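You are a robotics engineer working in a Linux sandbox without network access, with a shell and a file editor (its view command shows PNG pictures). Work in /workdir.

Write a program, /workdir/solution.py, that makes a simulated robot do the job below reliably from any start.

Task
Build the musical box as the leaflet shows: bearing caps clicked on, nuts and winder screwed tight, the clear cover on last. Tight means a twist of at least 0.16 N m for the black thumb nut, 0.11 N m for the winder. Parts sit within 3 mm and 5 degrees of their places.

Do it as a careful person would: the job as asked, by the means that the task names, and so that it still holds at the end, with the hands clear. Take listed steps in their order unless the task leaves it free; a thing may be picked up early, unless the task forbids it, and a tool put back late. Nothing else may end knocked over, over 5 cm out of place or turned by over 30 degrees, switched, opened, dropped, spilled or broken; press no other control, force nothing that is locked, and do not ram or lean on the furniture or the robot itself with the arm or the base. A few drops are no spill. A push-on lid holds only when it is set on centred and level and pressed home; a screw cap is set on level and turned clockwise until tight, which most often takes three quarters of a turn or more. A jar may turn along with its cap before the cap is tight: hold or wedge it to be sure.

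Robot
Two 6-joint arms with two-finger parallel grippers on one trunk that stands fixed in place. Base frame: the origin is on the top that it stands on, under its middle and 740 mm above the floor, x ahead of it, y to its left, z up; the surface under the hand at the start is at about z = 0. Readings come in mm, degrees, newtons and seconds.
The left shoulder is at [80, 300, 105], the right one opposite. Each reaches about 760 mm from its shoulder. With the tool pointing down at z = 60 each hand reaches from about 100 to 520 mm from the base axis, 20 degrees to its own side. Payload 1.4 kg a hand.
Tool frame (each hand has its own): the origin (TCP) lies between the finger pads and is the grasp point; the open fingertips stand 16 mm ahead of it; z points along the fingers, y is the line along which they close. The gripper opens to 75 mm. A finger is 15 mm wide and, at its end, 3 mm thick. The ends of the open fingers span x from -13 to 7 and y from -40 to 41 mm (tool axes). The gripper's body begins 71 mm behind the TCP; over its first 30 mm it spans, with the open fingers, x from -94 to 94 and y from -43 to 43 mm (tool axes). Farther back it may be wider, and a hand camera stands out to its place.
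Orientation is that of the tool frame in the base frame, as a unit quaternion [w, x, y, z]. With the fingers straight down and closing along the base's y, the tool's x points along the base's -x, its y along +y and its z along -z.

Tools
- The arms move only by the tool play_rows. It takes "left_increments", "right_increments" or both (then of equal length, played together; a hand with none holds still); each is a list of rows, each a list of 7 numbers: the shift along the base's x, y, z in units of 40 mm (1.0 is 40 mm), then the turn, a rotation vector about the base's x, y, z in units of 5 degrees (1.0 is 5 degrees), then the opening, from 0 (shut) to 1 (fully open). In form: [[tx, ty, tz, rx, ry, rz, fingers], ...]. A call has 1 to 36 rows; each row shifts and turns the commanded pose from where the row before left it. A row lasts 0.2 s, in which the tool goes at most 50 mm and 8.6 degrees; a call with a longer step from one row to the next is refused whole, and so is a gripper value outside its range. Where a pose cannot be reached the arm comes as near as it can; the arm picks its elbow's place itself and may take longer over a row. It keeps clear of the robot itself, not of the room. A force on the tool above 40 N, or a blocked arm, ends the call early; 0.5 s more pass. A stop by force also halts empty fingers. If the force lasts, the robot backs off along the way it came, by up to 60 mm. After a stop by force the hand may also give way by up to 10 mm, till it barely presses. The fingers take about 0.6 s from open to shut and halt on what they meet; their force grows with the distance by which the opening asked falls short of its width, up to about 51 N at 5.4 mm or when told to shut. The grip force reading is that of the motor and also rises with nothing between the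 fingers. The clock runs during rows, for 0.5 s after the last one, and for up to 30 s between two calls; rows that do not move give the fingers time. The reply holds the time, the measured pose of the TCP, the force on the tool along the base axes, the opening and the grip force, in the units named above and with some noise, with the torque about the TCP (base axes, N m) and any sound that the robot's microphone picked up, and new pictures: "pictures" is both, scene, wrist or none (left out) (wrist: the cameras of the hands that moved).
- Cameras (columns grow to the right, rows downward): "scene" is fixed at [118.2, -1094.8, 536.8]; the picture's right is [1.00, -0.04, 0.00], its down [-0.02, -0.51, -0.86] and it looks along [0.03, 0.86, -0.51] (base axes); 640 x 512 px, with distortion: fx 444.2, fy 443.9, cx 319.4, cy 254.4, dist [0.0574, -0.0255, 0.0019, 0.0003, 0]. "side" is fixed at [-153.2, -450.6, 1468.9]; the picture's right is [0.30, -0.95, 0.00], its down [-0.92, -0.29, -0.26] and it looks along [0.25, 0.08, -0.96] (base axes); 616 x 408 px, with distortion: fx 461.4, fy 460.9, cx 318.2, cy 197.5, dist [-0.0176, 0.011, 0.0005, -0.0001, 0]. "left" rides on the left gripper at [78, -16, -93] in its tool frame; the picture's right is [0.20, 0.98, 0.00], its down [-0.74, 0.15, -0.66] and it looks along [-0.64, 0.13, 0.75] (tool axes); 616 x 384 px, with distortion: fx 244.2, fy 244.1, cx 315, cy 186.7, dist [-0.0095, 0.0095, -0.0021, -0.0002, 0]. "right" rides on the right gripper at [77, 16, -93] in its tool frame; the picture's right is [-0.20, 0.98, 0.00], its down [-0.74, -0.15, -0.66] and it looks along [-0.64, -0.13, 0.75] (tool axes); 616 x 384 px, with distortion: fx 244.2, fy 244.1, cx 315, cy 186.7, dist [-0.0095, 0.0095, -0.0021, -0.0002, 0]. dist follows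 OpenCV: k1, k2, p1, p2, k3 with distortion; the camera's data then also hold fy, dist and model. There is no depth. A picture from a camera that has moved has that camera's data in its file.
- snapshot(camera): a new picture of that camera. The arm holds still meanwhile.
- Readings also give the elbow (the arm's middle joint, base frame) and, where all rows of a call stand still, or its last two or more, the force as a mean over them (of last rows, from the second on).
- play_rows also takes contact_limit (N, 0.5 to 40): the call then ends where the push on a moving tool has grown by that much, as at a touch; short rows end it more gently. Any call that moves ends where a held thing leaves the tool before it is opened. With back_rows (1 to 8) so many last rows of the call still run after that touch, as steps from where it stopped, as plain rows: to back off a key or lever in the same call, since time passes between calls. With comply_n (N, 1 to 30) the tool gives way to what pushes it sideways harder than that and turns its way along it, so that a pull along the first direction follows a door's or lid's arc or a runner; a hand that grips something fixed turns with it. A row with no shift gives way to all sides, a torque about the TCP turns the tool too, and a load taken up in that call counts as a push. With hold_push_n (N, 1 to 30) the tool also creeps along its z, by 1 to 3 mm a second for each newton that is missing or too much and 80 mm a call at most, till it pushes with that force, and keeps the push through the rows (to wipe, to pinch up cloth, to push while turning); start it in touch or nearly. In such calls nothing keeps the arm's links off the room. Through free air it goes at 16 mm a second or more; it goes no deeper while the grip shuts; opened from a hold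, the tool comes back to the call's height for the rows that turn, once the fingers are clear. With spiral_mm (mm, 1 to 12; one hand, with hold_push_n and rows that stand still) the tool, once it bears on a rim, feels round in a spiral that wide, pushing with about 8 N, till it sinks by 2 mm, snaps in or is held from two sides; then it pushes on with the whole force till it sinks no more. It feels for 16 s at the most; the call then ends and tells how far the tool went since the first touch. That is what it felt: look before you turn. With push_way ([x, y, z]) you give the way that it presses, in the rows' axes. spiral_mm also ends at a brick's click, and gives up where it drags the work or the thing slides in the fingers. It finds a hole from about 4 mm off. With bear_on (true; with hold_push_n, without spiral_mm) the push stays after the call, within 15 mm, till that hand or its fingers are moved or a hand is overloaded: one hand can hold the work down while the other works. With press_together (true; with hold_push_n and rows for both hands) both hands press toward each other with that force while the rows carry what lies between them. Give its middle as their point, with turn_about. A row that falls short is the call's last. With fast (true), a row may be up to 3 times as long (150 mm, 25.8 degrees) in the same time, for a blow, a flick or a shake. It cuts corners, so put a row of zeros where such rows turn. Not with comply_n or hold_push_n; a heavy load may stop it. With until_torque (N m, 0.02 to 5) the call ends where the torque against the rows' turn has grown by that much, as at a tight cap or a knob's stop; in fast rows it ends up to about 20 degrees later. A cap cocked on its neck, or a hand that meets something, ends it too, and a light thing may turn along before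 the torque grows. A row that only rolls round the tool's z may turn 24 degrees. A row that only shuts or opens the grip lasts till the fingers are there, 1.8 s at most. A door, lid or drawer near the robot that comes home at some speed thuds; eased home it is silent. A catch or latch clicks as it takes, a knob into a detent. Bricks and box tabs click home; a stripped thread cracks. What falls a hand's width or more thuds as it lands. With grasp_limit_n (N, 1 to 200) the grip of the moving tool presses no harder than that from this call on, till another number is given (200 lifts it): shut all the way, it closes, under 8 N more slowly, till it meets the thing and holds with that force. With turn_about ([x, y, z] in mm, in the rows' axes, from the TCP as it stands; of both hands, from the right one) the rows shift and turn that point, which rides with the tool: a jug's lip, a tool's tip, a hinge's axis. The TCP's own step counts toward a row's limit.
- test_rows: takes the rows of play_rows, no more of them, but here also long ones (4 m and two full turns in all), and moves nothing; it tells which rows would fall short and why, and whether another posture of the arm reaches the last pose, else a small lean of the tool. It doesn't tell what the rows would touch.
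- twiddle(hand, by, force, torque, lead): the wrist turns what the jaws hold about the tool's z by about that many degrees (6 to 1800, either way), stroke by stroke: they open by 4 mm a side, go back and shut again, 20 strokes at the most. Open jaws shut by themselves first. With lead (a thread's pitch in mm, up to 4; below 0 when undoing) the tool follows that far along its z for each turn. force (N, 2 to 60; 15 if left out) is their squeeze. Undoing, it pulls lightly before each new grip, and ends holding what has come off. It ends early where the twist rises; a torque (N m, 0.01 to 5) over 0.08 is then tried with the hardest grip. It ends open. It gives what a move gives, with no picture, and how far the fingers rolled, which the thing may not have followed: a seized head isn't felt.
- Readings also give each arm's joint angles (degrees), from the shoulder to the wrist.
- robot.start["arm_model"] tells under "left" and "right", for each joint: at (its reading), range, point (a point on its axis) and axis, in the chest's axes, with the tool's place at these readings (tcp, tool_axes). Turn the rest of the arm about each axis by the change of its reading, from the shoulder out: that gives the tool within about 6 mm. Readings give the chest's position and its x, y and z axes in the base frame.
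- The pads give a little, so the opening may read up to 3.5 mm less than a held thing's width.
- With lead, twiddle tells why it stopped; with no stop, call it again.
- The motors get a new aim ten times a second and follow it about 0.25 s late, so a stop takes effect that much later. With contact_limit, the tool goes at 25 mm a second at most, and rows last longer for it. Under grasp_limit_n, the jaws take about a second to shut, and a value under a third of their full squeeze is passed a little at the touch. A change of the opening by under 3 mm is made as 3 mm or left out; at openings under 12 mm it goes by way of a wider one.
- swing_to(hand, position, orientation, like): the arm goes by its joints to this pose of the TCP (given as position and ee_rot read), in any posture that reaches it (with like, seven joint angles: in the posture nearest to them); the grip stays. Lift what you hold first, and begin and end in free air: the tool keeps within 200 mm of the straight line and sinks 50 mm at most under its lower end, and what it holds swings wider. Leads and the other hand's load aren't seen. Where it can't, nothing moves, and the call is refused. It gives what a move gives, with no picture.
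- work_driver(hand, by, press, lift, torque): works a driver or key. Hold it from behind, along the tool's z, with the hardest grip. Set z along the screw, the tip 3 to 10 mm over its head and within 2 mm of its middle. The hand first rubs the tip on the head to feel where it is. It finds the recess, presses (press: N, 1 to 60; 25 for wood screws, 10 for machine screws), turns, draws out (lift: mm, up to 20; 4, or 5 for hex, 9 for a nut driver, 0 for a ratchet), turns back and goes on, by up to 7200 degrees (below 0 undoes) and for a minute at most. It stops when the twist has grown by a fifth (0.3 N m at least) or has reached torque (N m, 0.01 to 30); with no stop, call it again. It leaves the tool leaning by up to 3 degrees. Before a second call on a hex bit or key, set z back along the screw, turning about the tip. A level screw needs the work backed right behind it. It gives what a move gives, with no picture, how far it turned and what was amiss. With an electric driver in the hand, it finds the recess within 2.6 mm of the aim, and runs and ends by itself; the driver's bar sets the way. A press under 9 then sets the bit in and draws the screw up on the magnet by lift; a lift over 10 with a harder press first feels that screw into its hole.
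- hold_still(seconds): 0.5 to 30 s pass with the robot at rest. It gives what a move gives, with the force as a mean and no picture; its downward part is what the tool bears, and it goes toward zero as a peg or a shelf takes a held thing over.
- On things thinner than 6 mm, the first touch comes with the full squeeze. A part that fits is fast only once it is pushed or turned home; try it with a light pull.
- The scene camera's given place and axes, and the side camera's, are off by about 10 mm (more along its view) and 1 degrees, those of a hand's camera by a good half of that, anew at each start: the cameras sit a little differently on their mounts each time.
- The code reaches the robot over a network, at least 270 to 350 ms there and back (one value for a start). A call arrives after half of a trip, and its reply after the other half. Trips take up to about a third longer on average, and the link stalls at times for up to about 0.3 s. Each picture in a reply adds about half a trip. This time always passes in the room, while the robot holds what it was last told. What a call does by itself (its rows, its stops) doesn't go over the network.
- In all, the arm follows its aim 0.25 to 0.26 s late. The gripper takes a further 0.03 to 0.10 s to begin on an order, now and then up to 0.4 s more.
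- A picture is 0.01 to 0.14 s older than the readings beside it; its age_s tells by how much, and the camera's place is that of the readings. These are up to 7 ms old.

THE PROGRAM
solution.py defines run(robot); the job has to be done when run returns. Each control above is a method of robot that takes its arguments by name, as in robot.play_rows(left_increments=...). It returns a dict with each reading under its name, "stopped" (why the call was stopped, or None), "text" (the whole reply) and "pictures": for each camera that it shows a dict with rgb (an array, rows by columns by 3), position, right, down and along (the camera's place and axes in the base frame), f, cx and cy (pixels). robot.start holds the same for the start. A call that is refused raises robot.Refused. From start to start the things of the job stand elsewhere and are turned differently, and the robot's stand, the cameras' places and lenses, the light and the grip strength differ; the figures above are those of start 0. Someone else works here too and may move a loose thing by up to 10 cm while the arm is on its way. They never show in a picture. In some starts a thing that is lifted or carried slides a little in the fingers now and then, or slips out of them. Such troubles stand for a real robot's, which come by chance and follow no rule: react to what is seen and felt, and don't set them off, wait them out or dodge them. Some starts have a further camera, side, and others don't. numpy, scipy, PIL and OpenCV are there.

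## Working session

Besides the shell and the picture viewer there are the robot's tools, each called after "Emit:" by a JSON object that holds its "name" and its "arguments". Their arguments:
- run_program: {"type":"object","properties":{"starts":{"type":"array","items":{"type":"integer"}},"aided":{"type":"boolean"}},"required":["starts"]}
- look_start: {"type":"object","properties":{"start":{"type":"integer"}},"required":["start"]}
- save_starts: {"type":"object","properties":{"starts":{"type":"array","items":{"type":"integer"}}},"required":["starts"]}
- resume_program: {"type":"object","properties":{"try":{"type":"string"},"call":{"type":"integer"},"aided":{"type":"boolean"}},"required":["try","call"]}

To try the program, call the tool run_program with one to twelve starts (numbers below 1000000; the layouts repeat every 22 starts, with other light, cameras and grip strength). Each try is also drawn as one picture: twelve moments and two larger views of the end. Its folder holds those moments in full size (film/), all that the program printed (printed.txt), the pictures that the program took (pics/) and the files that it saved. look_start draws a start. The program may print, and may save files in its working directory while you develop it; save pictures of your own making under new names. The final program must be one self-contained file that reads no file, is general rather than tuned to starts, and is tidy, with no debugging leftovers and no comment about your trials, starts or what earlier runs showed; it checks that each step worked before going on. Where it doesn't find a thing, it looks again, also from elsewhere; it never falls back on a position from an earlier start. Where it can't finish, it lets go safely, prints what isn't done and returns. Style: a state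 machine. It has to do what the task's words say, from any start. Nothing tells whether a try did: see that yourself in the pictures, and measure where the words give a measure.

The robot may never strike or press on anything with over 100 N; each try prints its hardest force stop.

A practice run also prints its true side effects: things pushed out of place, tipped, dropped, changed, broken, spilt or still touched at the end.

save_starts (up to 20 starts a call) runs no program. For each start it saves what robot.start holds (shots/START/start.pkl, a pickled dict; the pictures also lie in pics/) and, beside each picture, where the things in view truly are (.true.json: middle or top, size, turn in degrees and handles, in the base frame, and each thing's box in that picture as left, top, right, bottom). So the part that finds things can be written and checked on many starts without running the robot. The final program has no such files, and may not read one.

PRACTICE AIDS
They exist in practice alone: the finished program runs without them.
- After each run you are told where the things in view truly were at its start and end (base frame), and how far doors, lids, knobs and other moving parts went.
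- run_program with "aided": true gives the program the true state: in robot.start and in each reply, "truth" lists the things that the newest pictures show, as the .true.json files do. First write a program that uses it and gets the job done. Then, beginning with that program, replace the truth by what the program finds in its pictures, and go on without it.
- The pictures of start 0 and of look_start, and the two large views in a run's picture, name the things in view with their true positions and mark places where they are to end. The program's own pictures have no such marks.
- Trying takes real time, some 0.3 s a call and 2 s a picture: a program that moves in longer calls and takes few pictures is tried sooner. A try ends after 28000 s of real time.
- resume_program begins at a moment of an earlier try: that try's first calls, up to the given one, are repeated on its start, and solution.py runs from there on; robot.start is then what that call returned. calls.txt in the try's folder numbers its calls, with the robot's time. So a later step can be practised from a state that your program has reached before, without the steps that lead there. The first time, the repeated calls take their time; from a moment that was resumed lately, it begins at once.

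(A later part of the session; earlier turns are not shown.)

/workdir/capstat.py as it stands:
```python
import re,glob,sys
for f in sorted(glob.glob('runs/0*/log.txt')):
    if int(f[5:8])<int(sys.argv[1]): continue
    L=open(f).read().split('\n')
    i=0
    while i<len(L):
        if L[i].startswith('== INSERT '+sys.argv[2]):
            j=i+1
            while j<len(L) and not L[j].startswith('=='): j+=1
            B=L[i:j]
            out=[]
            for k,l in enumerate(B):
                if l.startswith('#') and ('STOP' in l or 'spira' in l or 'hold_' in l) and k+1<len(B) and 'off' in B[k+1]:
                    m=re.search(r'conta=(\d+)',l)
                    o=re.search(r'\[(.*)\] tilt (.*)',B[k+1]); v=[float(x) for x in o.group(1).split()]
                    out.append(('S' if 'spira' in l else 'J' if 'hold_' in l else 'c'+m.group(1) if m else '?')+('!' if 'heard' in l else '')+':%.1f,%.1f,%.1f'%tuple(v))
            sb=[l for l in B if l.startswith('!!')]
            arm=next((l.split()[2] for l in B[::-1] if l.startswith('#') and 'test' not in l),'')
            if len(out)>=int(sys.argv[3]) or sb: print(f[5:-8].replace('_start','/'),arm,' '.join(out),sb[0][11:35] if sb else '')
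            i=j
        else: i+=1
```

View /workdir/v/a.png

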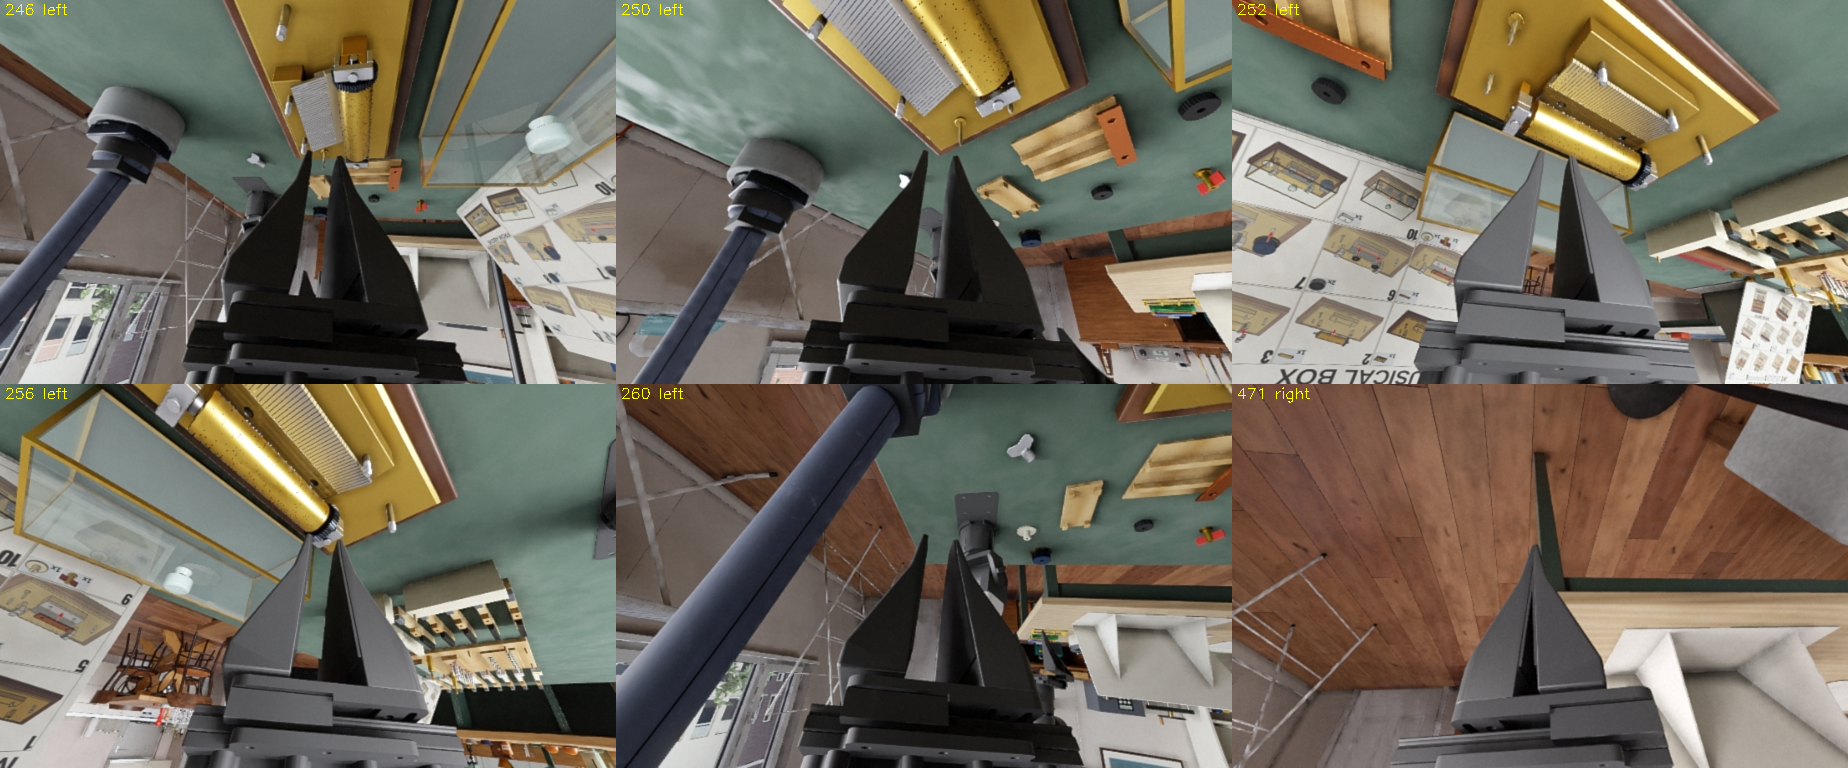

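```bash
cd /workdir; grep -n "fixtures\|NEIGHBOURS\|MOUNT\|FOOT" src/*.py | cut -c1-230; grep -n "^HALF\|^STANDING\|^OVER\|HALF =" src/*.py; sed -n '/^def variance/,/^$/p' src/a_geom.py;  sed -n '/def put/,/def loosen/p' src/e_belief.py
```

```text
src/e_belief.py:29:    JOINTS, MOUNT, LOCAL, STAND = slice(0, 9), slice(9, 15), slice(15, 21), slice(21, 27)
src/e_belief.py:115:        return twist(self.x[arm.slot][self.MOUNT]) @ arm.mount
src/e_belief.py:158:        H[:, self.part(arm, self.MOUNT)] = -adjoint(inv(in_tool))
src/e_belief.py:220:        H[:, self.part(picture.arm, self.MOUNT)] = -np.eye(6)
src/g_plan.py:10:NEIGHBOURS = Shape([("", box(-95, 260, 200, 520, 0, 75))], step=10)
src/g_plan.py:85:        self.fixtures = list(self.trunk)
src/g_plan.py:91:        return self.fixtures + [(body.shape, self.belief.where(body)) for body in self.belief.placed(but) if body.holder is None]
src/h_find.py:228:        for k, (shape, T) in enumerate(self.others + [(shape, self.view @ T) for shape, T in room.fixtures], 1):
src/h_find.py:282:        """Points over the table between two corners, but for those over the fixtures."""
src/h_find.py:285:        for shape, T in self.room.fixtures:
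src/k_job.py:97:        self.room.fixtures.append((NEIGHBOURS, shift(*belief.base.T[:2, 3])))
src/c_models.py:150:STANDING, LEANS = [(np.eye(4), [0])], (0, 10, 20, 30, 40, -12, -25)
    def put(self, body, T, spread, holder=None):
        """Forgets what was known of a body's pose."""
        body.T, body.holder, body.seat = T, holder, None
        self.P[body.slot], self.P[:, body.slot] = 0, 0
        self.loosen(body, spread)

    def loosen(self, body, spread):
```

```bash
cd /workdir; cat src/g_plan.py
```

```text
# ---------------------------------------------------------------- keeping clear of things

HOVER, BEHIND_POLE = 30.0, 95.0
HAND_CORNERS = np.vstack([PALM.corners, CAMERA.corners])
SILHOUETTE = np.pad(np.vstack([FINGER_END, FINGER_ROOT, HAND_CORNERS]), ((0, 0), (0, 1)), constant_values=1)
POLE = Shape([("", rod(56, 0, 45)), ("", rod(43, 45, 75)), ("", np.vstack([rod(22, 75, 76, 15), rod(22, 699, 700, -229)]))], step=10)
PILLAR = Shape([("", rod(54, 0, 70)), ("", slab(38, 101, 0, 20))], step=10)
NEIGHBOURS = Shape([("", box(-95, 260, 200, 520, 0, 75))], step=10)


def polar(azimuth, reach, height, pitch=4.0):
    """The posture with the tool that far from the arm's column; azimuths count towards the other arm."""
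    return joints_for(pose(facing(azimuth, pitch), (*(COLUMN[:2] + reach * about(2, azimuth)[:2, 0]), height)), 1)


TUCKED, PARKED = polar(0, 210, 175), polar(-55, 200, 170)


def separation(shape, T, other, place, least=30.0):
    """About how far two placed shapes are apart, up to least; negative if they overlap."""
    if np.linalg.norm(apply(T, shape.centre) - apply(place, other.centre)) < shape.radius + other.radius + least:
        for a, b, relative in ((shape, other, inv(place) @ T), (other, shape, inv(T) @ place)):
            points, margin = apply(relative, a.probes), max(least, 0)
            points = points[((points > b.bounds[0] - margin) & (points < b.bounds[1] + margin)).all(1)]
            if len(points):
                least = min(least, float(b.distance(points).min()))
    return least


class Bulk:
    """The room that an arm takes up with its tool at T: solids for the hand and its load, balls for the links."""

    RADII = np.array([46, 40, 34, 34, 38] + [45] * 6 + [29] * 7 + [38], float)
    WRIST, UPPER_ARM = slice(0, 5), slice(11, 19)

    def __init__(self, arm, T, gap, load=None, q=None):
        self.arm, self.T = arm, T
        self.solids = [(*solid, margin) for solid, margin in zip(hand_at(T, gap), (0, 0, 2, 2))]
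        if load is not None:
            self.solids.append((load.shape, T @ load.T, 0))
        frames = links(joints_for(T, arm.side) if q is None else q, arm.side)
        shoulder, elbow, bend, wrist = (frame[:3, 3] for frame in frames[1:5])
        self.centres = np.array([apply(frames[6], (-44, 0, -115)), wrist, *apply(frames[4], [(-55, 0, 0), (55, 0, 0)]), (wrist + bend) / 2,
                                 *np.linspace(bend, elbow, 6), *np.linspace(elbow, shoulder, 9)[1:-1], apply(frames[0], (13, 0, 0))])

    def height(self):
        return min(lowest(T, shape.corners)[2] for shape, T, _ in self.solids)

    def from_shape(self, shape, place, least):
        if lowest(-place, shape.corners)[2] < least + 3 - (self.centres[:11, 2] - self.RADII[:11]).min():
            least = min(least, float((shape.distance(apply(inv(place), self.centres[:11])) - self.RADII[:11]).min()) - 3)
        for solid, T, margin in self.solids:
            least = separation(solid, T, shape, place, least + margin) - margin
        return least

    def from_balls(self, centres, radii, links_):
        least = (np.linalg.norm(self.centres[links_, None] - centres, axis=2) - self.RADII[links_, None] - radii).min()
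        return min(least, *[(shape.distance(apply(inv(T), centres)) - radii).min() for shape, T, _ in self.solids])

    def clearance(self, obstacles, other=None, least=25.0):
        """The room that is left to the obstacles, to the arm's own upper part and to the other arm, up to least."""
        least = min(least, self.from_balls(self.centres[self.UPPER_ARM], self.RADII[self.UPPER_ARM], self.WRIST))
        if other is not None:
            least = min(least, self.from_balls(other.centres, self.RADII, slice(None)) - 5)
            obstacles = obstacles + [(shape, T) for shape, T, _ in other.solids]
        for shape, place in obstacles:
            least = self.from_shape(shape, place, least)
        return least


def joint_distance(a, b):
    return np.abs((b - a) * (1, 1, 1, 0.6, 0.6, 0.3)).max()


class Room:
    """What the arms have to keep clear of, and ways around it.

    mishaps are tool poses at which something went wrong; margin is the room that open fingers must have."""

    def __init__(self, belief, arms, table):
        self.belief, self.arms, self.table, self.mishaps, self.margin = belief, arms, table, [], 1.0
        self.trunk = [(POLE, np.eye(4))] + [(PILLAR, arm.foot) for arm in arms]
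        self.fixtures = list(self.trunk)

    def other(self, arm):
        return self.arms[self.arms[0] is arm]

    def obstacles(self, but=None):
        return self.fixtures + [(body.shape, self.belief.where(body)) for body in self.belief.placed(but) if body.holder is None]

    def distance(self, points, but=None):
        """How far each of some points is from the table and all that is known to be on it; negative inside."""
        least = np.array(points[:, 2])
        for shape, T in self.obstacles(but):
            own = apply(inv(T), points)
            near = np.nonzero(((own > shape.bounds[0] - least[:, None]) & (own < shape.bounds[1] + least[:, None])).all(1))[0]
            for index in np.array_split(near, 1 + len(near) // 4000):
                least[index] = np.minimum(least[index], shape.distance(own[index]))
        return least

    def ground(self, points, but=None):
        """How high the things reach that lie under each of some points; 0 over bare table."""
        drops = [shape.depths(apply(inv(T), points), -T[2:3, :3], glass=True).min(1) for shape, T in self.obstacles(but)]
        return np.maximum(0, points[:, 2] - np.min(drops, 0))

    def mishaps_at(self, arm, T):
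        return sum(who is arm and max(np.divide(apart(T, there), (20, 14))) < 1 for who, there in self.mishaps)

    def freedom(self, arm, tools):
        return leeway(self.belief.rough_readings(arm, tools))

    def strain(self, arm, low, high):
        """How awkward it is for an arm to bring its tool from each of some high poses to a low one; infinite if it can't."""
        q, above = (self.belief.rough_readings(arm, tools) for tools in (low, high))
        from_other = np.linalg.norm((low - self.other(arm).foot)[:, :2, 3], axis=1)
        cramped = np.maximum(0, q[:, 0] - BEHIND_POLE) / 4 + np.maximum(0, 140 - from_other) / 3
        tight = 350 / np.maximum(np.minimum(slack(q), slack(above) + 2), 3) ** 2
        return np.where(np.minimum(leeway(q), leeway(above) + 2) > 6, tight + cramped + 6 * (1 + low[:, 2, 2]), np.inf)

    def bulk(self, arm, q):
        return Bulk(arm, self.belief.tool(arm, q), max(arm.gap, arm.opening), arm.load, q)

    @staticmethod
    def parked(arm):
        return Bulk(arm, arm.reading_at(PARKED), FULL_GAP)

    def near_body(self, arm, T):
        """Whether the arm comes so near the rest of the robot that only the robot can tell if it may."""
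        return Bulk(arm, T, arm.gap).clearance(self.trunk, self.parked(self.other(arm)), 32) < 32

    def may_reach(self, arm, T):
        """Whether the robot lets the tool come down to T."""
        low, high = (self.belief.rough_readings(arm, raised(T, height)) for height in (-3, HOVER))
        if min(leeway(low), leeway(high)) < 0 or not self.near_body(arm, T):
            return True
        answer = arm.rehearse(arm.readings_through([np.r_[high[0], TUCKED[1:]], high]) + [arm.reading_at(low)])
        return "last pose" not in answer or "other arm" in answer and not self.other(arm).at(PARKED)

    def way(self, arm, goal):
        """Postures that lead to the goal (joint readings) in free air."""
        obstacles, other = self.obstacles(), self.bulk(self.other(arm), self.other(arm).joints)

        def room_at(q):
            bulk = self.bulk(arm, q)
            return min(bulk.height() - 20, bulk.clearance(obstacles, other))

        def detours(q):
            reach = max(200.0, np.linalg.norm(arm.reading_at(q)[:2, 3] - arm.foot[:2, 3]))
            up = [q - (0, math.degrees(height / reach), 0, 0, 0, 0) for height in (40, 100)]
            tucked = np.r_[q[0], TUCKED[1:5], q[5]]
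            return [[], up[:1], up[1:], [tucked], [up[0], tucked]]

        def length(corners):
            return sum(joint_distance(a, b) + 3 for a, b in zip(corners, corners[1:]))

        def ease(a, b):
            """1 if there is plenty of room all the way from a to b, below 0 if there is too little."""
            key = (*a, *b)
            if key not in legs:
                legs[key] = 1.0 if leeway(b) > 0.5 else -1.0
                for q in np.linspace(a, b, 3 + int(joint_distance(a, b) / 2.5)):
                    if legs[key] >= 0:
                        needed, wanted = (min(most, *[room - less + rise * joint_distance(q, end) for end, room in ends])
                                          for most, less, rise in ((5, 5, 0.4), (18, 1, 1)))
                        legs[key] = min(legs[key], (room_at(q) - needed) / (wanted - needed))
            return legs[key]

        legs, ends = {}, [(q, room_at(q)) for q in (arm.joints, goal)]
        outs, backs, random = detours(arm.joints) + [[arm.came_by]], detours(goal), np.random.default_rng(0)
        ways = sorted(([arm.joints, *out, *back[::-1], goal] for out in outs for back in backs), key=length)
        for out in [*outs[:3]] * 10 + [[arm.joints + random.uniform(-15, 15, 6)] for _ in range(30)]:
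            via = polar((arm.joints[0] + goal[0]) / 2 + random.uniform(-40, 40), random.uniform(200, 340), random.uniform(150, 260), 20)
            ways.append([arm.joints, *out, np.r_[via[:5], random.uniform(-100, 100)], *backs[random.integers(3)], goal])
        rated = []
        for corners in ways:
            rated.append(1.0)
            for a, b in zip(corners, corners[1:]):
                rated[-1] = min(rated[-1], ease(a, b)) if rated[-1] >= 0 else rated[-1]
            if rated[-1] > max([0, *rated[:-1]]) and "would meet" in arm.rehearse(arm.readings_through(corners[1:])):
                rated[-1] = -1
            if max(rated) >= (1 if len(rated) < 30 else 0.7 if len(rated) < 60 else 0.3):
                break
        if max(rated) <= 0:
            raise Setback("no free way for the arm")
        return ways[int(np.argmax(rated))][1:]

    def viewpoint(self, arm, point, place, roll=0.0, earlier=(), body=None):
        """A free pose of the tool that has a point of some body at a place (x, z) before it, in plain sight of its camera; or None.

        The wrist's roll should be near the given one, and the line of sight unlike those from some earlier eyes."""
        (x, z), aims = place, np.array([pose(facing(yaw, pitch), point) for yaw in range(0, 360, 10) for pitch in (5, 15, 25, 35)])
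        places = [(x, 0, z), (x, 0, 0.7 * z), (x, 0, 1.4 * z), (x - 0.4 * z, 0.55 * z + 40, 0.8 * z), (x - 0.4 * z, -0.55 * z - 40, 0.8 * z)]
        tools = np.vstack([aims @ shift(*np.negative(place)) for place in places])
        q, eyes = self.belief.rough_readings(arm, tools), (tools @ arm.mount)[:, :3, 3]
        costs = np.abs(q[:, 5] - roll) / 20 + 15 * (1 + tools[:, 2, 2]) + np.repeat((0, 4, 4, 7, 7), len(aims))
        costs[(leeway(q) < 8) | (q[:, 0] > BEHIND_POLE)] = np.inf
        for eye in earlier:
            costs += 14 * np.exp(-np.square(unit(eyes - point) - unit(eye - point)).sum(1) / 0.25)
        obstacles, around, best = self.obstacles(), point + slab(6, 6, 3, 9), (np.inf, None)
        for i in np.argsort(costs)[:300]:
            if costs[i] < best[0] and not self.near_body(arm, tools[i]) and Bulk(arm, tools[i], FULL_GAP, arm.load).clearance(obstacles) > 12:
                hidden = np.any([shape.hides(apply(inv(T), around), apply(inv(T), eyes[i]), 0) for shape, T in self.obstacles(body)], 0).mean()
                best = min(best, (costs[i] + 8 * hidden + 8 * self.mishaps_at(arm, tools[i]), tools[i]), key=lambda option: option[0])
        return best[1]

    def stroke(self, body, axis):
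        """The arm and grip that can roll farthest round a part on an upright axis, and between which yaws."""
        obstacles, best = self.obstacles(body), (0, None)
        for grip in (grip for grip in KINDS[body.name].grips if grip.fitting):
            tools = np.array([axis @ turn(2, yaw) @ grip.tool for yaw in range(0, 360, 5)])
            for arm in self.arms:
                free = np.minimum(self.freedom(arm, tools), self.freedom(arm, raised(tools, HOVER)) + 4) > 8
                if free.sum() - 8 * grip.cost > best[0]:
                    free = [ok and Bulk(arm, T, grip.opening).clearance(obstacles, least=3) > 2 for ok, T in zip(free, tools)] * 2
                    count, first = max((free[i:].index(False), i) for i in range(len(tools)))
                    if count - 8 * grip.cost > best[0]:
                        best = (count - 8 * grip.cost, (arm, grip, 5 * first, 5 * (first + count - 1)))
        if best[1] is None:
            raise Setback("no hand can turn it")
        return best[1]


# ---------------------------------------------------------------- routes: which hand takes a part how, and where it sets it down

LEG_COST, MIDDLE, STAND_OFF, MOST_SLANT, SHOVE = 12.0, (190, -40), 45.0, 0.55, 40.0
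PINCH_LEANS = [(0, 0), (15, 0), (30, 0), (44, 0), (40, 6), (-15, 0), (-28, 0), (-28, -6), (-35, -3), (-35, -7), (-39, -7)]


class Leg:
    """One pick and put: the part, turned by twin, is taken with the grip, let go at release and comes to lie at rest."""

    def __init__(self, arm, grip, twin, last=False, release=None, rest=None):
        self.arm, self.grip, self.twin, self.last, self.release, self.rest = arm, grip, twin, last, release, rest


class Holds:
    """What it costs each arm to hold a part at each of some poses, with each grip, in each of the part's twin turns.

    What the hand would run into is only worked out for those holds that come into question."""

    def __init__(self, room, obstacles, twins, grips, poses, hovers, gaps):
        self.room, self.obstacles, self.gaps, self.checked = room, obstacles, gaps, set()
        self.parked = [room.parked(arm) for arm in room.arms]
        self.tools = np.array(poses)[:, None, None] @ (np.array(twins) @ np.array([grip.tool for grip in grips])[:, None])
        self.costs = np.full((2, *self.tools.shape[:3]), np.inf)
        usable = (self.tools[..., 2, 2] < -0.4) & (np.abs(self.tools[..., 2, 1]) < MOST_SLANT)
        usable[usable] = (self.tools[usable][:, 2] @ SILHOUETTE.T).min(1) > -0.6
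        low, high = self.tools[usable], self.tools[usable]
        high[:, 2, 3] += np.broadcast_to(np.reshape(hovers, (-1, 1, 1)), usable.shape)[usable]
        for arm, costs in zip(room.arms, self.costs):
            costs[usable] = room.strain(arm, low, high)

    def confirm(self, a, m, g, least):
        """Looks closely at the cheapest twin turns of a hold. Tells if its cost stands."""
        arm, costs = self.room.arms[a], self.costs[a, m, g]
        before = costs.min()
        while costs.min() < np.inf and (a, m, g, int(np.argmin(costs))) not in self.checked:
            s = int(np.argmin(costs))
            self.checked.add((a, m, g, s))
            T = self.tools[m, g, s]
            bulk = Bulk(arm, T, self.gaps[g])
            room = bulk.clearance(self.obstacles, self.parked[1 - a], least + 4) if bulk.height() > -0.6 else -99
            costs[s] += np.inf if room < least else 1.5 * (least + 4 - room) + 8 * self.room.mishaps_at(arm, T)
        return costs.min() < before + 0.3

    def allowed(self, a, m, g):
        """Tells if the robot itself allows the cheapest twin turn of a hold."""
        s = np.argmin(self.costs[a, m, g])
        if not self.room.may_reach(self.room.arms[a], self.tools[m, g, s]):
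            self.costs[a, m, g, s] = np.inf
        return self.costs[a, m, g, s] < np.inf

    def cheapest(self, least):
        """Arm, pose, grip and twin turn of each hold that has some least room, the cheapest first."""
        while self.costs.min() < np.inf:
            a, m, g, s = np.unravel_index(np.argmin(self.costs), self.costs.shape)
            if self.confirm(a, m, g, least) and np.argmin(self.costs[a, m, g]) == s and self.allowed(a, m, g):
                yield self.room.arms[a], m, g, s
                self.costs[a, m, g, s] = np.inf


def picks(room, body, twins, grips):
    """The free ways to take a body where it lies, the cheapest first."""
    if grips:
        take = Holds(room, room.obstacles(body), twins, grips, [room.belief.where(body)], HOVER, [grip.opening for grip in grips])
        take.costs += np.array([grip.cost for grip in grips])[:, None]
        yield from (Leg(arm, grips[g], twins[s]) for arm, _, g, s in take.cheapest(room.margin))


def pinches(room, body):
    """The grips with which two fingers get at a body as it lies, whichever way up and in whatever tight spot."""
    kind, own, lines, grips = KINDS[body.name], [(body.shape, body.T)], set(), []
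    near = [other for other in room.obstacles(body) if separation(*own[0], *other, 60) < 60]

    def clear(T, gap, things, least):
        return all(separation(*finger, *thing, least) >= least for finger in hand_at(T, gap)[:3] for thing in things)

    def best_pinch(T, point, width):
        """The deepest grip on a point that the fingers have room for, at T or a little farther out."""
        out, floor = way_out(T), np.clip(point[2] - 2.5, 0.3, 1.5)
        for lift, finger_room in itertools.product((0, 2.5, 5), (FINGER_ROOM, FINGER_ROOM / 2)):
            opening = min(FULL_GAP, width + 2 * finger_room)
            rise = max(lift, max(floor - lowest(T, fingertips(opening))[2], 2 - lowest(T, HAND_CORNERS)[2]) / out[2])
            way = [shift(*(rise + back) * out) @ T for back in (0, 7, 14)]
            if (FINGER_SHAPES[1].distance([apply(inv(way[0]), point) + Y])[0] < 0 and clear(way[0], width + 2, own, 0)
                    and all(clear(there, opening, own, 1.5) and clear(there, opening, near, room.margin) for there in way)):
                cost = 0.7 * np.linalg.norm(apply(way[0], PAD) - point) + FINGER_ROOM - finger_room + 8 * abs(T[2, 1]) + angle_between(T[:3, 2], -out) / 20
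                return [Grip(inv(body.T) @ way[0], width, cost, False, opening - 2 * FINGER_ROOM)]
        return []

    for (middle, direction, width), twin, sign in itertools.product(kind.pinches, kind.twins, (1, -1)):
        point, y = apply(body.T @ twin, middle), sign * (body.T @ twin)[:3, :3] @ direction
        line = tuple(np.rint(np.r_[twin @ (*middle, 1), 50 * sign * twin[:3, :3] @ direction]))
        if abs(y[2]) < MOST_SLANT and line not in lines:
            lines.add(line)
            down = unit(y * y[2] - Z)
            for pitch, aside in PINCH_LEANS:
                T = pose(np.c_[np.cross(y, down), y, down], point) @ shift(aside) @ turn(1, -pitch) @ shift(*-PAD)
                grips += best_pinch(T, point, width)
    return grips


def leaning(shape, rest, lean):
    T = turn(0, lean) @ rest
    return raised(T, -lowest(T, shape.corners)[2]) if lean else rest


def relays(room, body, rests):
    """Poses at which a body may be let go on free table, each with the pose in which it comes to lie."""
    table, found = room.table, []
    free = table.room(room.obstacles(body))
    spots = table.points[(free.flat > 16) & (table.points[:, 0] > 80)]
    yaws = [0] if len(KINDS[body.name].twins) == len(ROUND) and abs(rests[0][0][2, 2]) > 0.99 else range(0, 360, 20)
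    corners = apply(rests[0][0], body.shape.corners)
    footprint = np.linspace(corners.min(0), corners.max(0), 6)
    footprint = np.array([(x, y, 0) for x in footprint[:, 0] for y in footprint[:, 1]])
    margins = np.array([table.at(free, spots[:, None] + footprint @ about(2, yaw).T).min(1) for yaw in yaws]).T
    costs = np.linalg.norm(spots[:, :2] - MIDDLE, axis=1) - 4 * np.minimum(margins.max(1), 40)
    costs[margins.max(1) < 10] = np.inf
    for _ in range(16):
        if costs.min(initial=np.inf) < np.inf:
            i = np.argmin(costs)
            costs[np.linalg.norm(spots - spots[i], axis=1) < 50] = np.inf
            found += [(flat(*spots[i, :2], 2.5, yaw) @ leaning(body.shape, rest, lean), flat(*spots[i], yaw) @ rest)
                      for rest, leans in rests for lean in leans for yaw, margin in zip(yaws, margins[i]) if margin > 10]
    return found


def way_down(room, body):
    """The leg that puts a held body on free table: the right way up if it can, else as it would lie, else as it hangs."""
    arm, kind = body.holder, KINDS[body.name]
    held = Grip(inv(body.T), arm.grasp.width)
    hanging = raised(pose(DOWN), -lowest(pose(DOWN), np.vstack([apply(body.T, body.shape.corners), FINGER_END]))[2]) @ body.T
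    for lie in (*kind.lies, hanging):
        stations = relays(room, body, [(lie, [0])])
        if stations:
            put = Holds(room, room.obstacles(body), kind.twins, [held], [release for release, _ in stations], HOVER, [held.width + 11])
            put.costs[1 - room.arms.index(arm)] = np.inf
            for _, m, _, s in put.cheapest(3):
                return Leg(arm, held, np.eye(4), False, *(T @ kind.twins[s] for T in stations[m]))
    raise Setback("there is no place to put it down")


class Route:
    """The cheapest chain of picks and puts that takes a part to its seat, by way of free spots on the table if need be.

    A hand may fail to reach both ends, or to turn the part as far as it has to be turned. odd are further grips for the first pick."""

    def __init__(self, room, body, step, odd=()):
        self.room, self.body, self.step, self.kind, self.odd = room, body, step, KINDS[body.name], odd
        self.obstacles, self.here = room.obstacles(body), len(step.seats)
        seats = [room.belief.base.T @ seat for seat in step.seats]
        self.stations = [(raised(seat, step.drop), seat) for seat in seats] + [(body.T, body.T)]
        self.legs = self.solve(2 * LEG_COST)
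        if not self.legs:
            self.stations += relays(room, body, self.kind.rests)
            self.legs = self.solve(1e6)

    def solve(self, most):
        """Legs that cost no more than most, if there are any."""
        here, arms, twins, count, holder = self.here, self.room.arms, self.kind.twins, len(self.stations), self.body.holder
        usual, releases, rests = len(self.kind.grips), *zip(*self.stations)
        grips = [*self.kind.grips, *self.odd, *([Grip(inv(self.body.T), holder.grasp.width, 0, holder.grasp.fitting)] if holder else [])]
        hovers = np.where(np.arange(count) < here, self.step.over - self.step.drop, HOVER)
        put = Holds(self.room, self.obstacles, twins, grips, releases, hovers, [grip.width + 5 for grip in grips])
        take = Holds(self.room, self.obstacles, twins, grips, rests, HOVER, [grip.opening for grip in grips])
        take.costs += np.array([grip.cost for grip in grips])[:, None] + LEG_COST
        take.costs[:, here + 1:, usual:] = take.costs[:, here, usual:, 1:] = np.inf
        put.costs += np.array([angle_between(a[2, :3], b[2, :3]) / 5 for a, b in self.stations])[:, None, None]
        put.costs[:, :here, [not grip.fitting for grip in grips]] = put.costs[:, here] = np.inf
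        for _ in range(600):
            takes, puts = take.costs.min(3), put.costs.min(3)
            to_go = np.where(np.arange(count) < here, 0, np.inf)
            for _ in range(4):
                holding = (puts + to_go[:, None]).min(1)
                to_go[here:] = (takes + holding[:, None]).min((0, 2))[here:]
            hold = (arms.index(holder), len(grips) - 1) if holder else None
            if (holding[hold] + LEG_COST if hold else to_go[here]) > most:
                break
            m, sound, legs, used = here, True, [], []
            while m >= here and len(legs) < 5:
                a, g = hold or np.unravel_index(np.argmin(takes[:, m] + holding), holding.shape)
                end = int(np.argmin(puts[a, :, g] + to_go))
                sound &= (bool(hold) or take.confirm(a, m, g, self.room.margin)) & put.confirm(a, end, g, self.room.margin + (-1 if end < here else 3))
                legs.append(Leg(arms[a], grips[g], twins[np.argmin(take.costs[a, m, g])], end < here,
                                *(T @ twins[np.argmin(put.costs[a, end, g])] for T in self.stations[end])))
                used += [(put, a, end, g)] + ([] if hold else [(take, a, m, g)])
                m, hold = end, None
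            if sound and all(holds.allowed(*index) for holds, *index in used):
                return legs
        return []


def meeting(room, giver, body, held):
    """The leg with which the other hand takes a part over from the giver, who has it in some odd grip; or None.

    The part is passed at the leg's release."""
    taker, kind, random = room.other(giver), KINDS[body.name], np.random.default_rng(0)
    tools = np.tile(np.eye(4), (6000, 1, 1))
    angles = random.uniform((-20, -100, -180), (130, 0, 180), (len(tools), 3)) * (taker.side, 1, 1)
    tools[:, :3, :3] = Rotation.from_euler("ZYZ", angles, degrees=True).as_matrix() @ DOWN
    tools[:, :3, 3] = random.uniform((180, -90, 130), (340, 90, 260), (len(tools), 3))
    free = np.minimum(room.freedom(taker, tools), room.freedom(taker, tools @ shift(z=-STAND_OFF)))
    tools, free, options, obstacles = tools[free > 12], free[free > 12], [], room.obstacles(body)
    giving = hand_at(held.tool, held.width) + hand_at(held.tool, held.width + 7)[:2]
    for grip, twin in itertools.product(kind.grips, kind.twins):
        taking = (solid for gap in (grip.width, grip.opening) for back in (0, 12) for solid in hand_at(twin @ grip.tool @ shift(z=-back), gap))
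        if all(separation(*a, *b, 1.5) >= 1.5 for a, b in itertools.product(taking, giving)):
            given = tools @ inv(twin @ grip.tool) @ held.tool
            both = np.minimum(free, np.minimum(room.freedom(giver, given), room.freedom(giver, given @ shift(z=-STAND_OFF))))
            costs = 60 / np.maximum(both, 1) + 3 * (tools @ taker.mount)[:, 2, 2] + tools[:, 2, 3] / 80 + grip.cost + 4 * (not grip.fitting)
            options += [(costs[i], tools[i], given[i], grip, twin) for i in np.argsort(costs)[:25] if both[i] > 12]
    for _, T, given, grip, twin in sorted(options, key=lambda option: option[0])[:300]:
        giving, taking = Bulk(giver, given, held.width + 7), Bulk(taker, T, grip.opening)
        if (min(giving.height(), taking.height()) > 50 and min(giving.clearance(obstacles), taking.clearance(obstacles)) > 20
                and taking.clearance([], giving) > -1 and not room.mishaps_at(taker, T) + room.mishaps_at(giver, given)):
            return Leg(taker, grip, twin, release=given @ inv(held.tool))
    return None


def first_pick(room, body, step):
    """The leg, if any, with which a lying part is best picked up: on a route, else for the other hand, else to be laid elsewhere."""
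    legs = Route(room, body, step).legs
    odd = [] if legs else list(itertools.islice(picks(room, body, HALF[:1], pinches(room, body)), 40))
    legs = legs or odd and Route(room, body, step, [leg.grip for leg in odd]).legs
    return next(itertools.chain(legs, (leg for leg in odd[:16] if meeting(room, leg.arm, body, leg.grip)), odd), None)


def shove(room, body):
    """The arm, and the poses between which its shut fingers slide a body that no hand can take to a roomier spot; or None.

    They push it from behind, or else bear on its top."""
    middle, obstacles, options = apply(body.T, body.shape.centre) * (1, 1, 0), room.obstacles(body), []
    leans = itertools.product(range(0, 360, 15), (-15, 0, 15, 30), (-42, -21, 0, 21, 42))
    tools = np.array([pose(R, -lowest(pose(R), fingertips(0))) for R in (facing(yaw, pitch) @ about(0, roll) for yaw, pitch, roll in leans)])

    def room_at(move):
        return min(separation(body.shape, shift(*move) @ body.T, *other, SHOVE) for other in obstacles)

    def clear(arm, T, things):
        bulk = Bulk(arm, T, 0)
        return bulk.height() > -0.6 and bulk.clearance(things, room.parked(room.other(arm)), 2) > 1

    for way in (about(2, yaw)[:, 0] for yaw in range(0, 360, 20)):
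        end = middle + SHOVE * way
        if min(room_at(distance * way) for distance in np.linspace(8, SHOVE, 4)) > min(room_at(0 * way), 2) - 1:
            behind = ((middle - apply(body.T, body.shape.probes)) @ way).max()
            worth = room_at(SHOVE * way) / 2 - np.linalg.norm(end[:2] - MIDDLE) / 8
            for back, lead, cost in ((behind + 8, 8, 0), (0.3 * behind, 3, 6)):
                point = middle - back * way
                starts = shift(*point[:2], room.ground(np.array([point + 200 * Z]))[0]) @ tools
                ends = shift(*(SHOVE + lead) * way) @ starts
                for arm in room.arms:
                    costs = cost - worth + np.maximum(*(room.strain(arm, low, raised(low, HOVER)) for low in (starts, ends)))
                    options += [(costs[i], arm, starts[i], ends[i]) for i in np.nonzero(costs < np.inf)[0]]
    options = [(cost + 8 * room.mishaps_at(arm, start), arm, start, end) for cost, arm, start, end in options]
    for _, arm, start, end in sorted(options, key=lambda option: option[0]):
        if (clear(arm, raised(start, 2.5), room.obstacles()) and all(clear(arm, between(start, end, share), obstacles) for share in (0, 0.3, 0.6, 1))
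                and room.may_reach(arm, start)):
            return arm, start, end
    return None
```

```bash
cd /workdir; python capstat.py 34 cap 1 | grep -A40 start50 | cut -c1-220 | head -40;  grep -n "^==\|^!!\|FOUND\|SEEK\|leg \|JUDGE" runs/034_start50/log.txt | awk '/NEXT_STEP cap/{c++} /NEXT_STEP comb/{exit} c>=2' | grep -v "RECOVER\|LOCATE\|== PLAN" | cut -c1-130
```

```text
231:== NEXT_STEP cap  [call 137, setbacks 1, cpu 101, rss 284]
234:   leg GRASP right 5 [172.   -5.5   5. ] part at [381.26 -47.45   4.94] cpu 1.3
235:== GRASP cap  [call 139, setbacks 0, cpu 102, rss 284]
257:   leg SET_DOWN right * [172.   -5.5   5. ] part at [384.46 -46.51  32.76] cpu 1.2
258:== SET_DOWN cap  [call 150, setbacks 0, cpu 105, rss 284]
269:   leg GRASP right 7 [ 132. -128.    0.] part at [172.02  -5.73   5.04] cpu 1.2
270:== GRASP cap  [call 160, setbacks 0, cpu 107, rss 284]
282:!! SETBACK it is not where it was @ watch < take < grasp
286:== SEARCH cap  [call 168, setbacks 1, cpu 111, rss 284]
317:    SEEK True 23 guesses 6 s
324:   leg GRASP right 7 [ 132. -120.    0.] part at [170.37  -4.85   5.03] cpu 1.0
325:== GRASP cap  [call 181, setbacks 1, cpu 122, rss 284]
337:!! SETBACK it is not where it was @ watch < take < grasp
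341:== SEARCH cap  [call 186, setbacks 2, cpu 126, rss 284]
372:    SEEK True 25 guesses 7 s
379:   leg GRASP right 4 [168.41  -6.13   5.  ] part at [171.18  -5.92   5.  ] cpu 1.3
380:== GRASP cap  [call 198, setbacks 2, cpu 138, rss 284]
398:   leg SET_DOWN right * [168.41  -6.13   5.  ] part at [170.52  -6.39  34.81] cpu 1.2
399:== SET_DOWN cap  [call 207, setbacks 2, cpu 141, rss 284]
410:   leg GRASP right 7 [ 132. -128.    0.] part at [168.08  -7.04   5.03] cpu 1.3
411:== GRASP cap  [call 215, setbacks 2, cpu 143, rss 284]
430:   leg SET_DOWN right * [ 132. -128.    0.] part at [168.82  -6.87  35.78] cpu 1.4
431:== SET_DOWN cap  [call 226, setbacks 2, cpu 146, rss 284]
442:   leg GRASP left 1 last part at [ 124.59 -119.58   -0.05] cpu 0.0
443:== GRASP cap  [call 234, setbacks 2, cpu 147, rss 284]
457:   leg INSERT left * last part at [ 122.16 -118.92   27.48] cpu 0.0
458:== INSERT cap  [call 244, setbacks 2, cpu 150, rss 284]
501:!! SETBACK it does not go in @ insert < insert
505:   leg INSERT left * last part at [299.71  66.45  92.75] cpu 0.0
506:== INSERT cap  [call 265, setbacks 3, cpu 151, rss 284]
512:!! SETBACK the arm does not reach there @ reading_for < probe < align < insert < insert
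516:   leg SET_DOWN left * [ 132. -128.    0.] part at [302.7   57.51 105.97] cpu 1.3
517:== SET_DOWN cap  [call 269, setbacks 4, cpu 153, rss 284]
528:   leg GRASP right 1 last part at [ 129.17 -130.97   -0.01] cpu 0.0
529:== GRASP cap  [call 276, setbacks 4, cpu 153, rss 284]
543:   leg INSERT right * last part at [ 129.17 -129.33   27.34] cpu 0.0
544:== INSERT cap  [call 288, setbacks 4, cpu 158, rss 284]
595:!! SETBACK it does not go in @ insert < insert
599:   leg INSERT right * last part at [301.35  67.61  96.51] cpu 0.0
600:== INSERT cap  [call 312, setbacks 5, cpu 159, rss 284]
643:!! SETBACK it does not go in @ insert < insert
647:   leg SET_DOWN right * [172. -16.   0.] part at [300.63  66.39  63.86] cpu 0.8
648:== SET_DOWN cap  [call 332, setbacks 6, cpu 160, rss 284]
658:   leg GRASP right 1 last part at [171.02 -18.95  -0.05] cpu 0.8
659:== GRASP cap  [call 341, setbacks 6, cpu 162, rss 284]
675:   leg SET_DOWN right * [172. -16.   0.] part at [172.19 -16.59  29.5 ] cpu 0.8
676:== SET_DOWN cap  [call 350, setbacks 6, cpu 164, rss 284]
680:!! SETBACK the arm does not reach there @ reading_for < probe < glide < set_down < set_down
684:   leg SET_DOWN right * [ 228. -112.    0.] part at [172.22 -11.63  49.43] cpu 1.0
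685:== SET_DOWN cap  [call 354, setbacks 7, cpu 166, rss 284]
695:   leg GRASP right 1 last part at [ 227.96 -108.75   -0.01] cpu 0.8
696:== GRASP cap  [call 362, setbacks 7, cpu 168, rss 284]
711:   leg INSERT right * last part at [ 229.85 -117.2    27.33] cpu 0.8
712:== INSERT cap  [call 369, setbacks 7, cpu 170, rss 284]
751:!! SETBACK it does not go in @ insert < insert
755:   leg INSERT right * last part at [300.63  65.51  97.85] cpu 0.9
756:== INSERT cap  [call 388, setbacks 8, cpu 172, rss 284]
805:!! SETBACK it does not go in @ insert < insert
809:   leg INSERT right * last part at [301.3   66.39  96.82] cpu 0.8
810:== INSERT cap  [call 411, setbacks 9, cpu 174, rss 284]
853:!! SETBACK it does not go in @ insert < insert
857:   leg SET_DOWN right * [172.  32.   0.] part at [301.24  66.19  96.9 ] cpu 0.9
858:== SET_DOWN cap  [call 431, setbacks 10, cpu 176, rss 284]
868:   leg GRASP left 0 last part at [171.26  30.48   0.08] cpu 0.9
869:== GRASP cap  [call 439, setbacks 10, cpu 178, rss 284]
882:   leg INSERT left * last part at [170.47  34.47  28.69] cpu 0.9
883:== INSERT cap  [call 449, setbacks 10, cpu 182, rss 284]
889:!! SETBACK the arm does not reach there @ reading_for < probe < align < insert < insert
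893:   leg SET_DOWN left * [84. 96.  0.] part at [304.27  62.34 106.88] cpu 2.3
894:== SET_DOWN cap  [call 456, setbacks 11, cpu 185, rss 284]
904:   leg GRASP left 1 last part at [79.53 91.06 -0.02] cpu 0.9
905:== GRASP cap  [call 464, setbacks 11, cpu 187, rss 284]
916:   leg SET_DOWN left * [172. -16.   0.] part at [82.94 97.52 28.86] cpu 0.9
917:== SET_DOWN cap  [call 471, setbacks 11, cpu 190, rss 284]
926:   leg GRASP left 1 last part at [172.22 -17.62   0.01] cpu 0.6
927:== GRASP cap  [call 480, setbacks 11, cpu 192, rss 284]
941:   leg SET_DOWN left * [172. -16.   0.] part at [171.02 -15.35  38.81] cpu 0.8
942:== SET_DOWN cap  [call 486, setbacks 11, cpu 193, rss 284]
947:!! SETBACK it slipped out of the fingers @ play < probe < glide < set_down < set_down
951:== SEARCH cap  [call 490, setbacks 12, cpu 194, rss 284]
982:    SEEK True 26 guesses 8 s
989:   leg GRASP left 10 [178.75  48.04   5.  ] part at [179.65  -8.52   5.  ] cpu 1.4
990:== GRASP cap  [call 503, setbacks 12, cpu 207, rss 284]
1007:   leg SET_DOWN left * [168.41  -6.13   5.  ] part at [178.61  -6.18  36.93] cpu 1.4
1008:== SET_DOWN cap  [call 512, setbacks 12, cpu 210, rss 284]
1018:   leg GRASP right 7 [ 132. -128.    0.] part at [169.68  -6.66   5.09] cpu 1.4
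1019:== GRASP cap  [call 519, setbacks 12, cpu 212, rss 284]
1037:   leg SET_DOWN right * [ 220. -120.    0.] part at [170.56  -9.46  34.73] cpu 1.0
1038:== SET_DOWN cap  [call 532, setbacks 12, cpu 215, rss 284]
1048:   leg GRASP left 1 last part at [ 218.52 -119.68    0.01] cpu 0.8
1049:== GRASP cap  [call 538, setbacks 12, cpu 217, rss 284]
1066:   leg INSERT left * last part at [ 219.41 -118.81   27.51] cpu 0.8
1067:== INSERT cap  [call 548, setbacks 12, cpu 220, rss 284]
1086:== VERIFY cap  [call 557, setbacks 12, cpu 221, rss 284]
1092:    JUDGE NEXT_STEP [-0.37  0.79  0.46] misfit [0.87 0.46 2.37]
```

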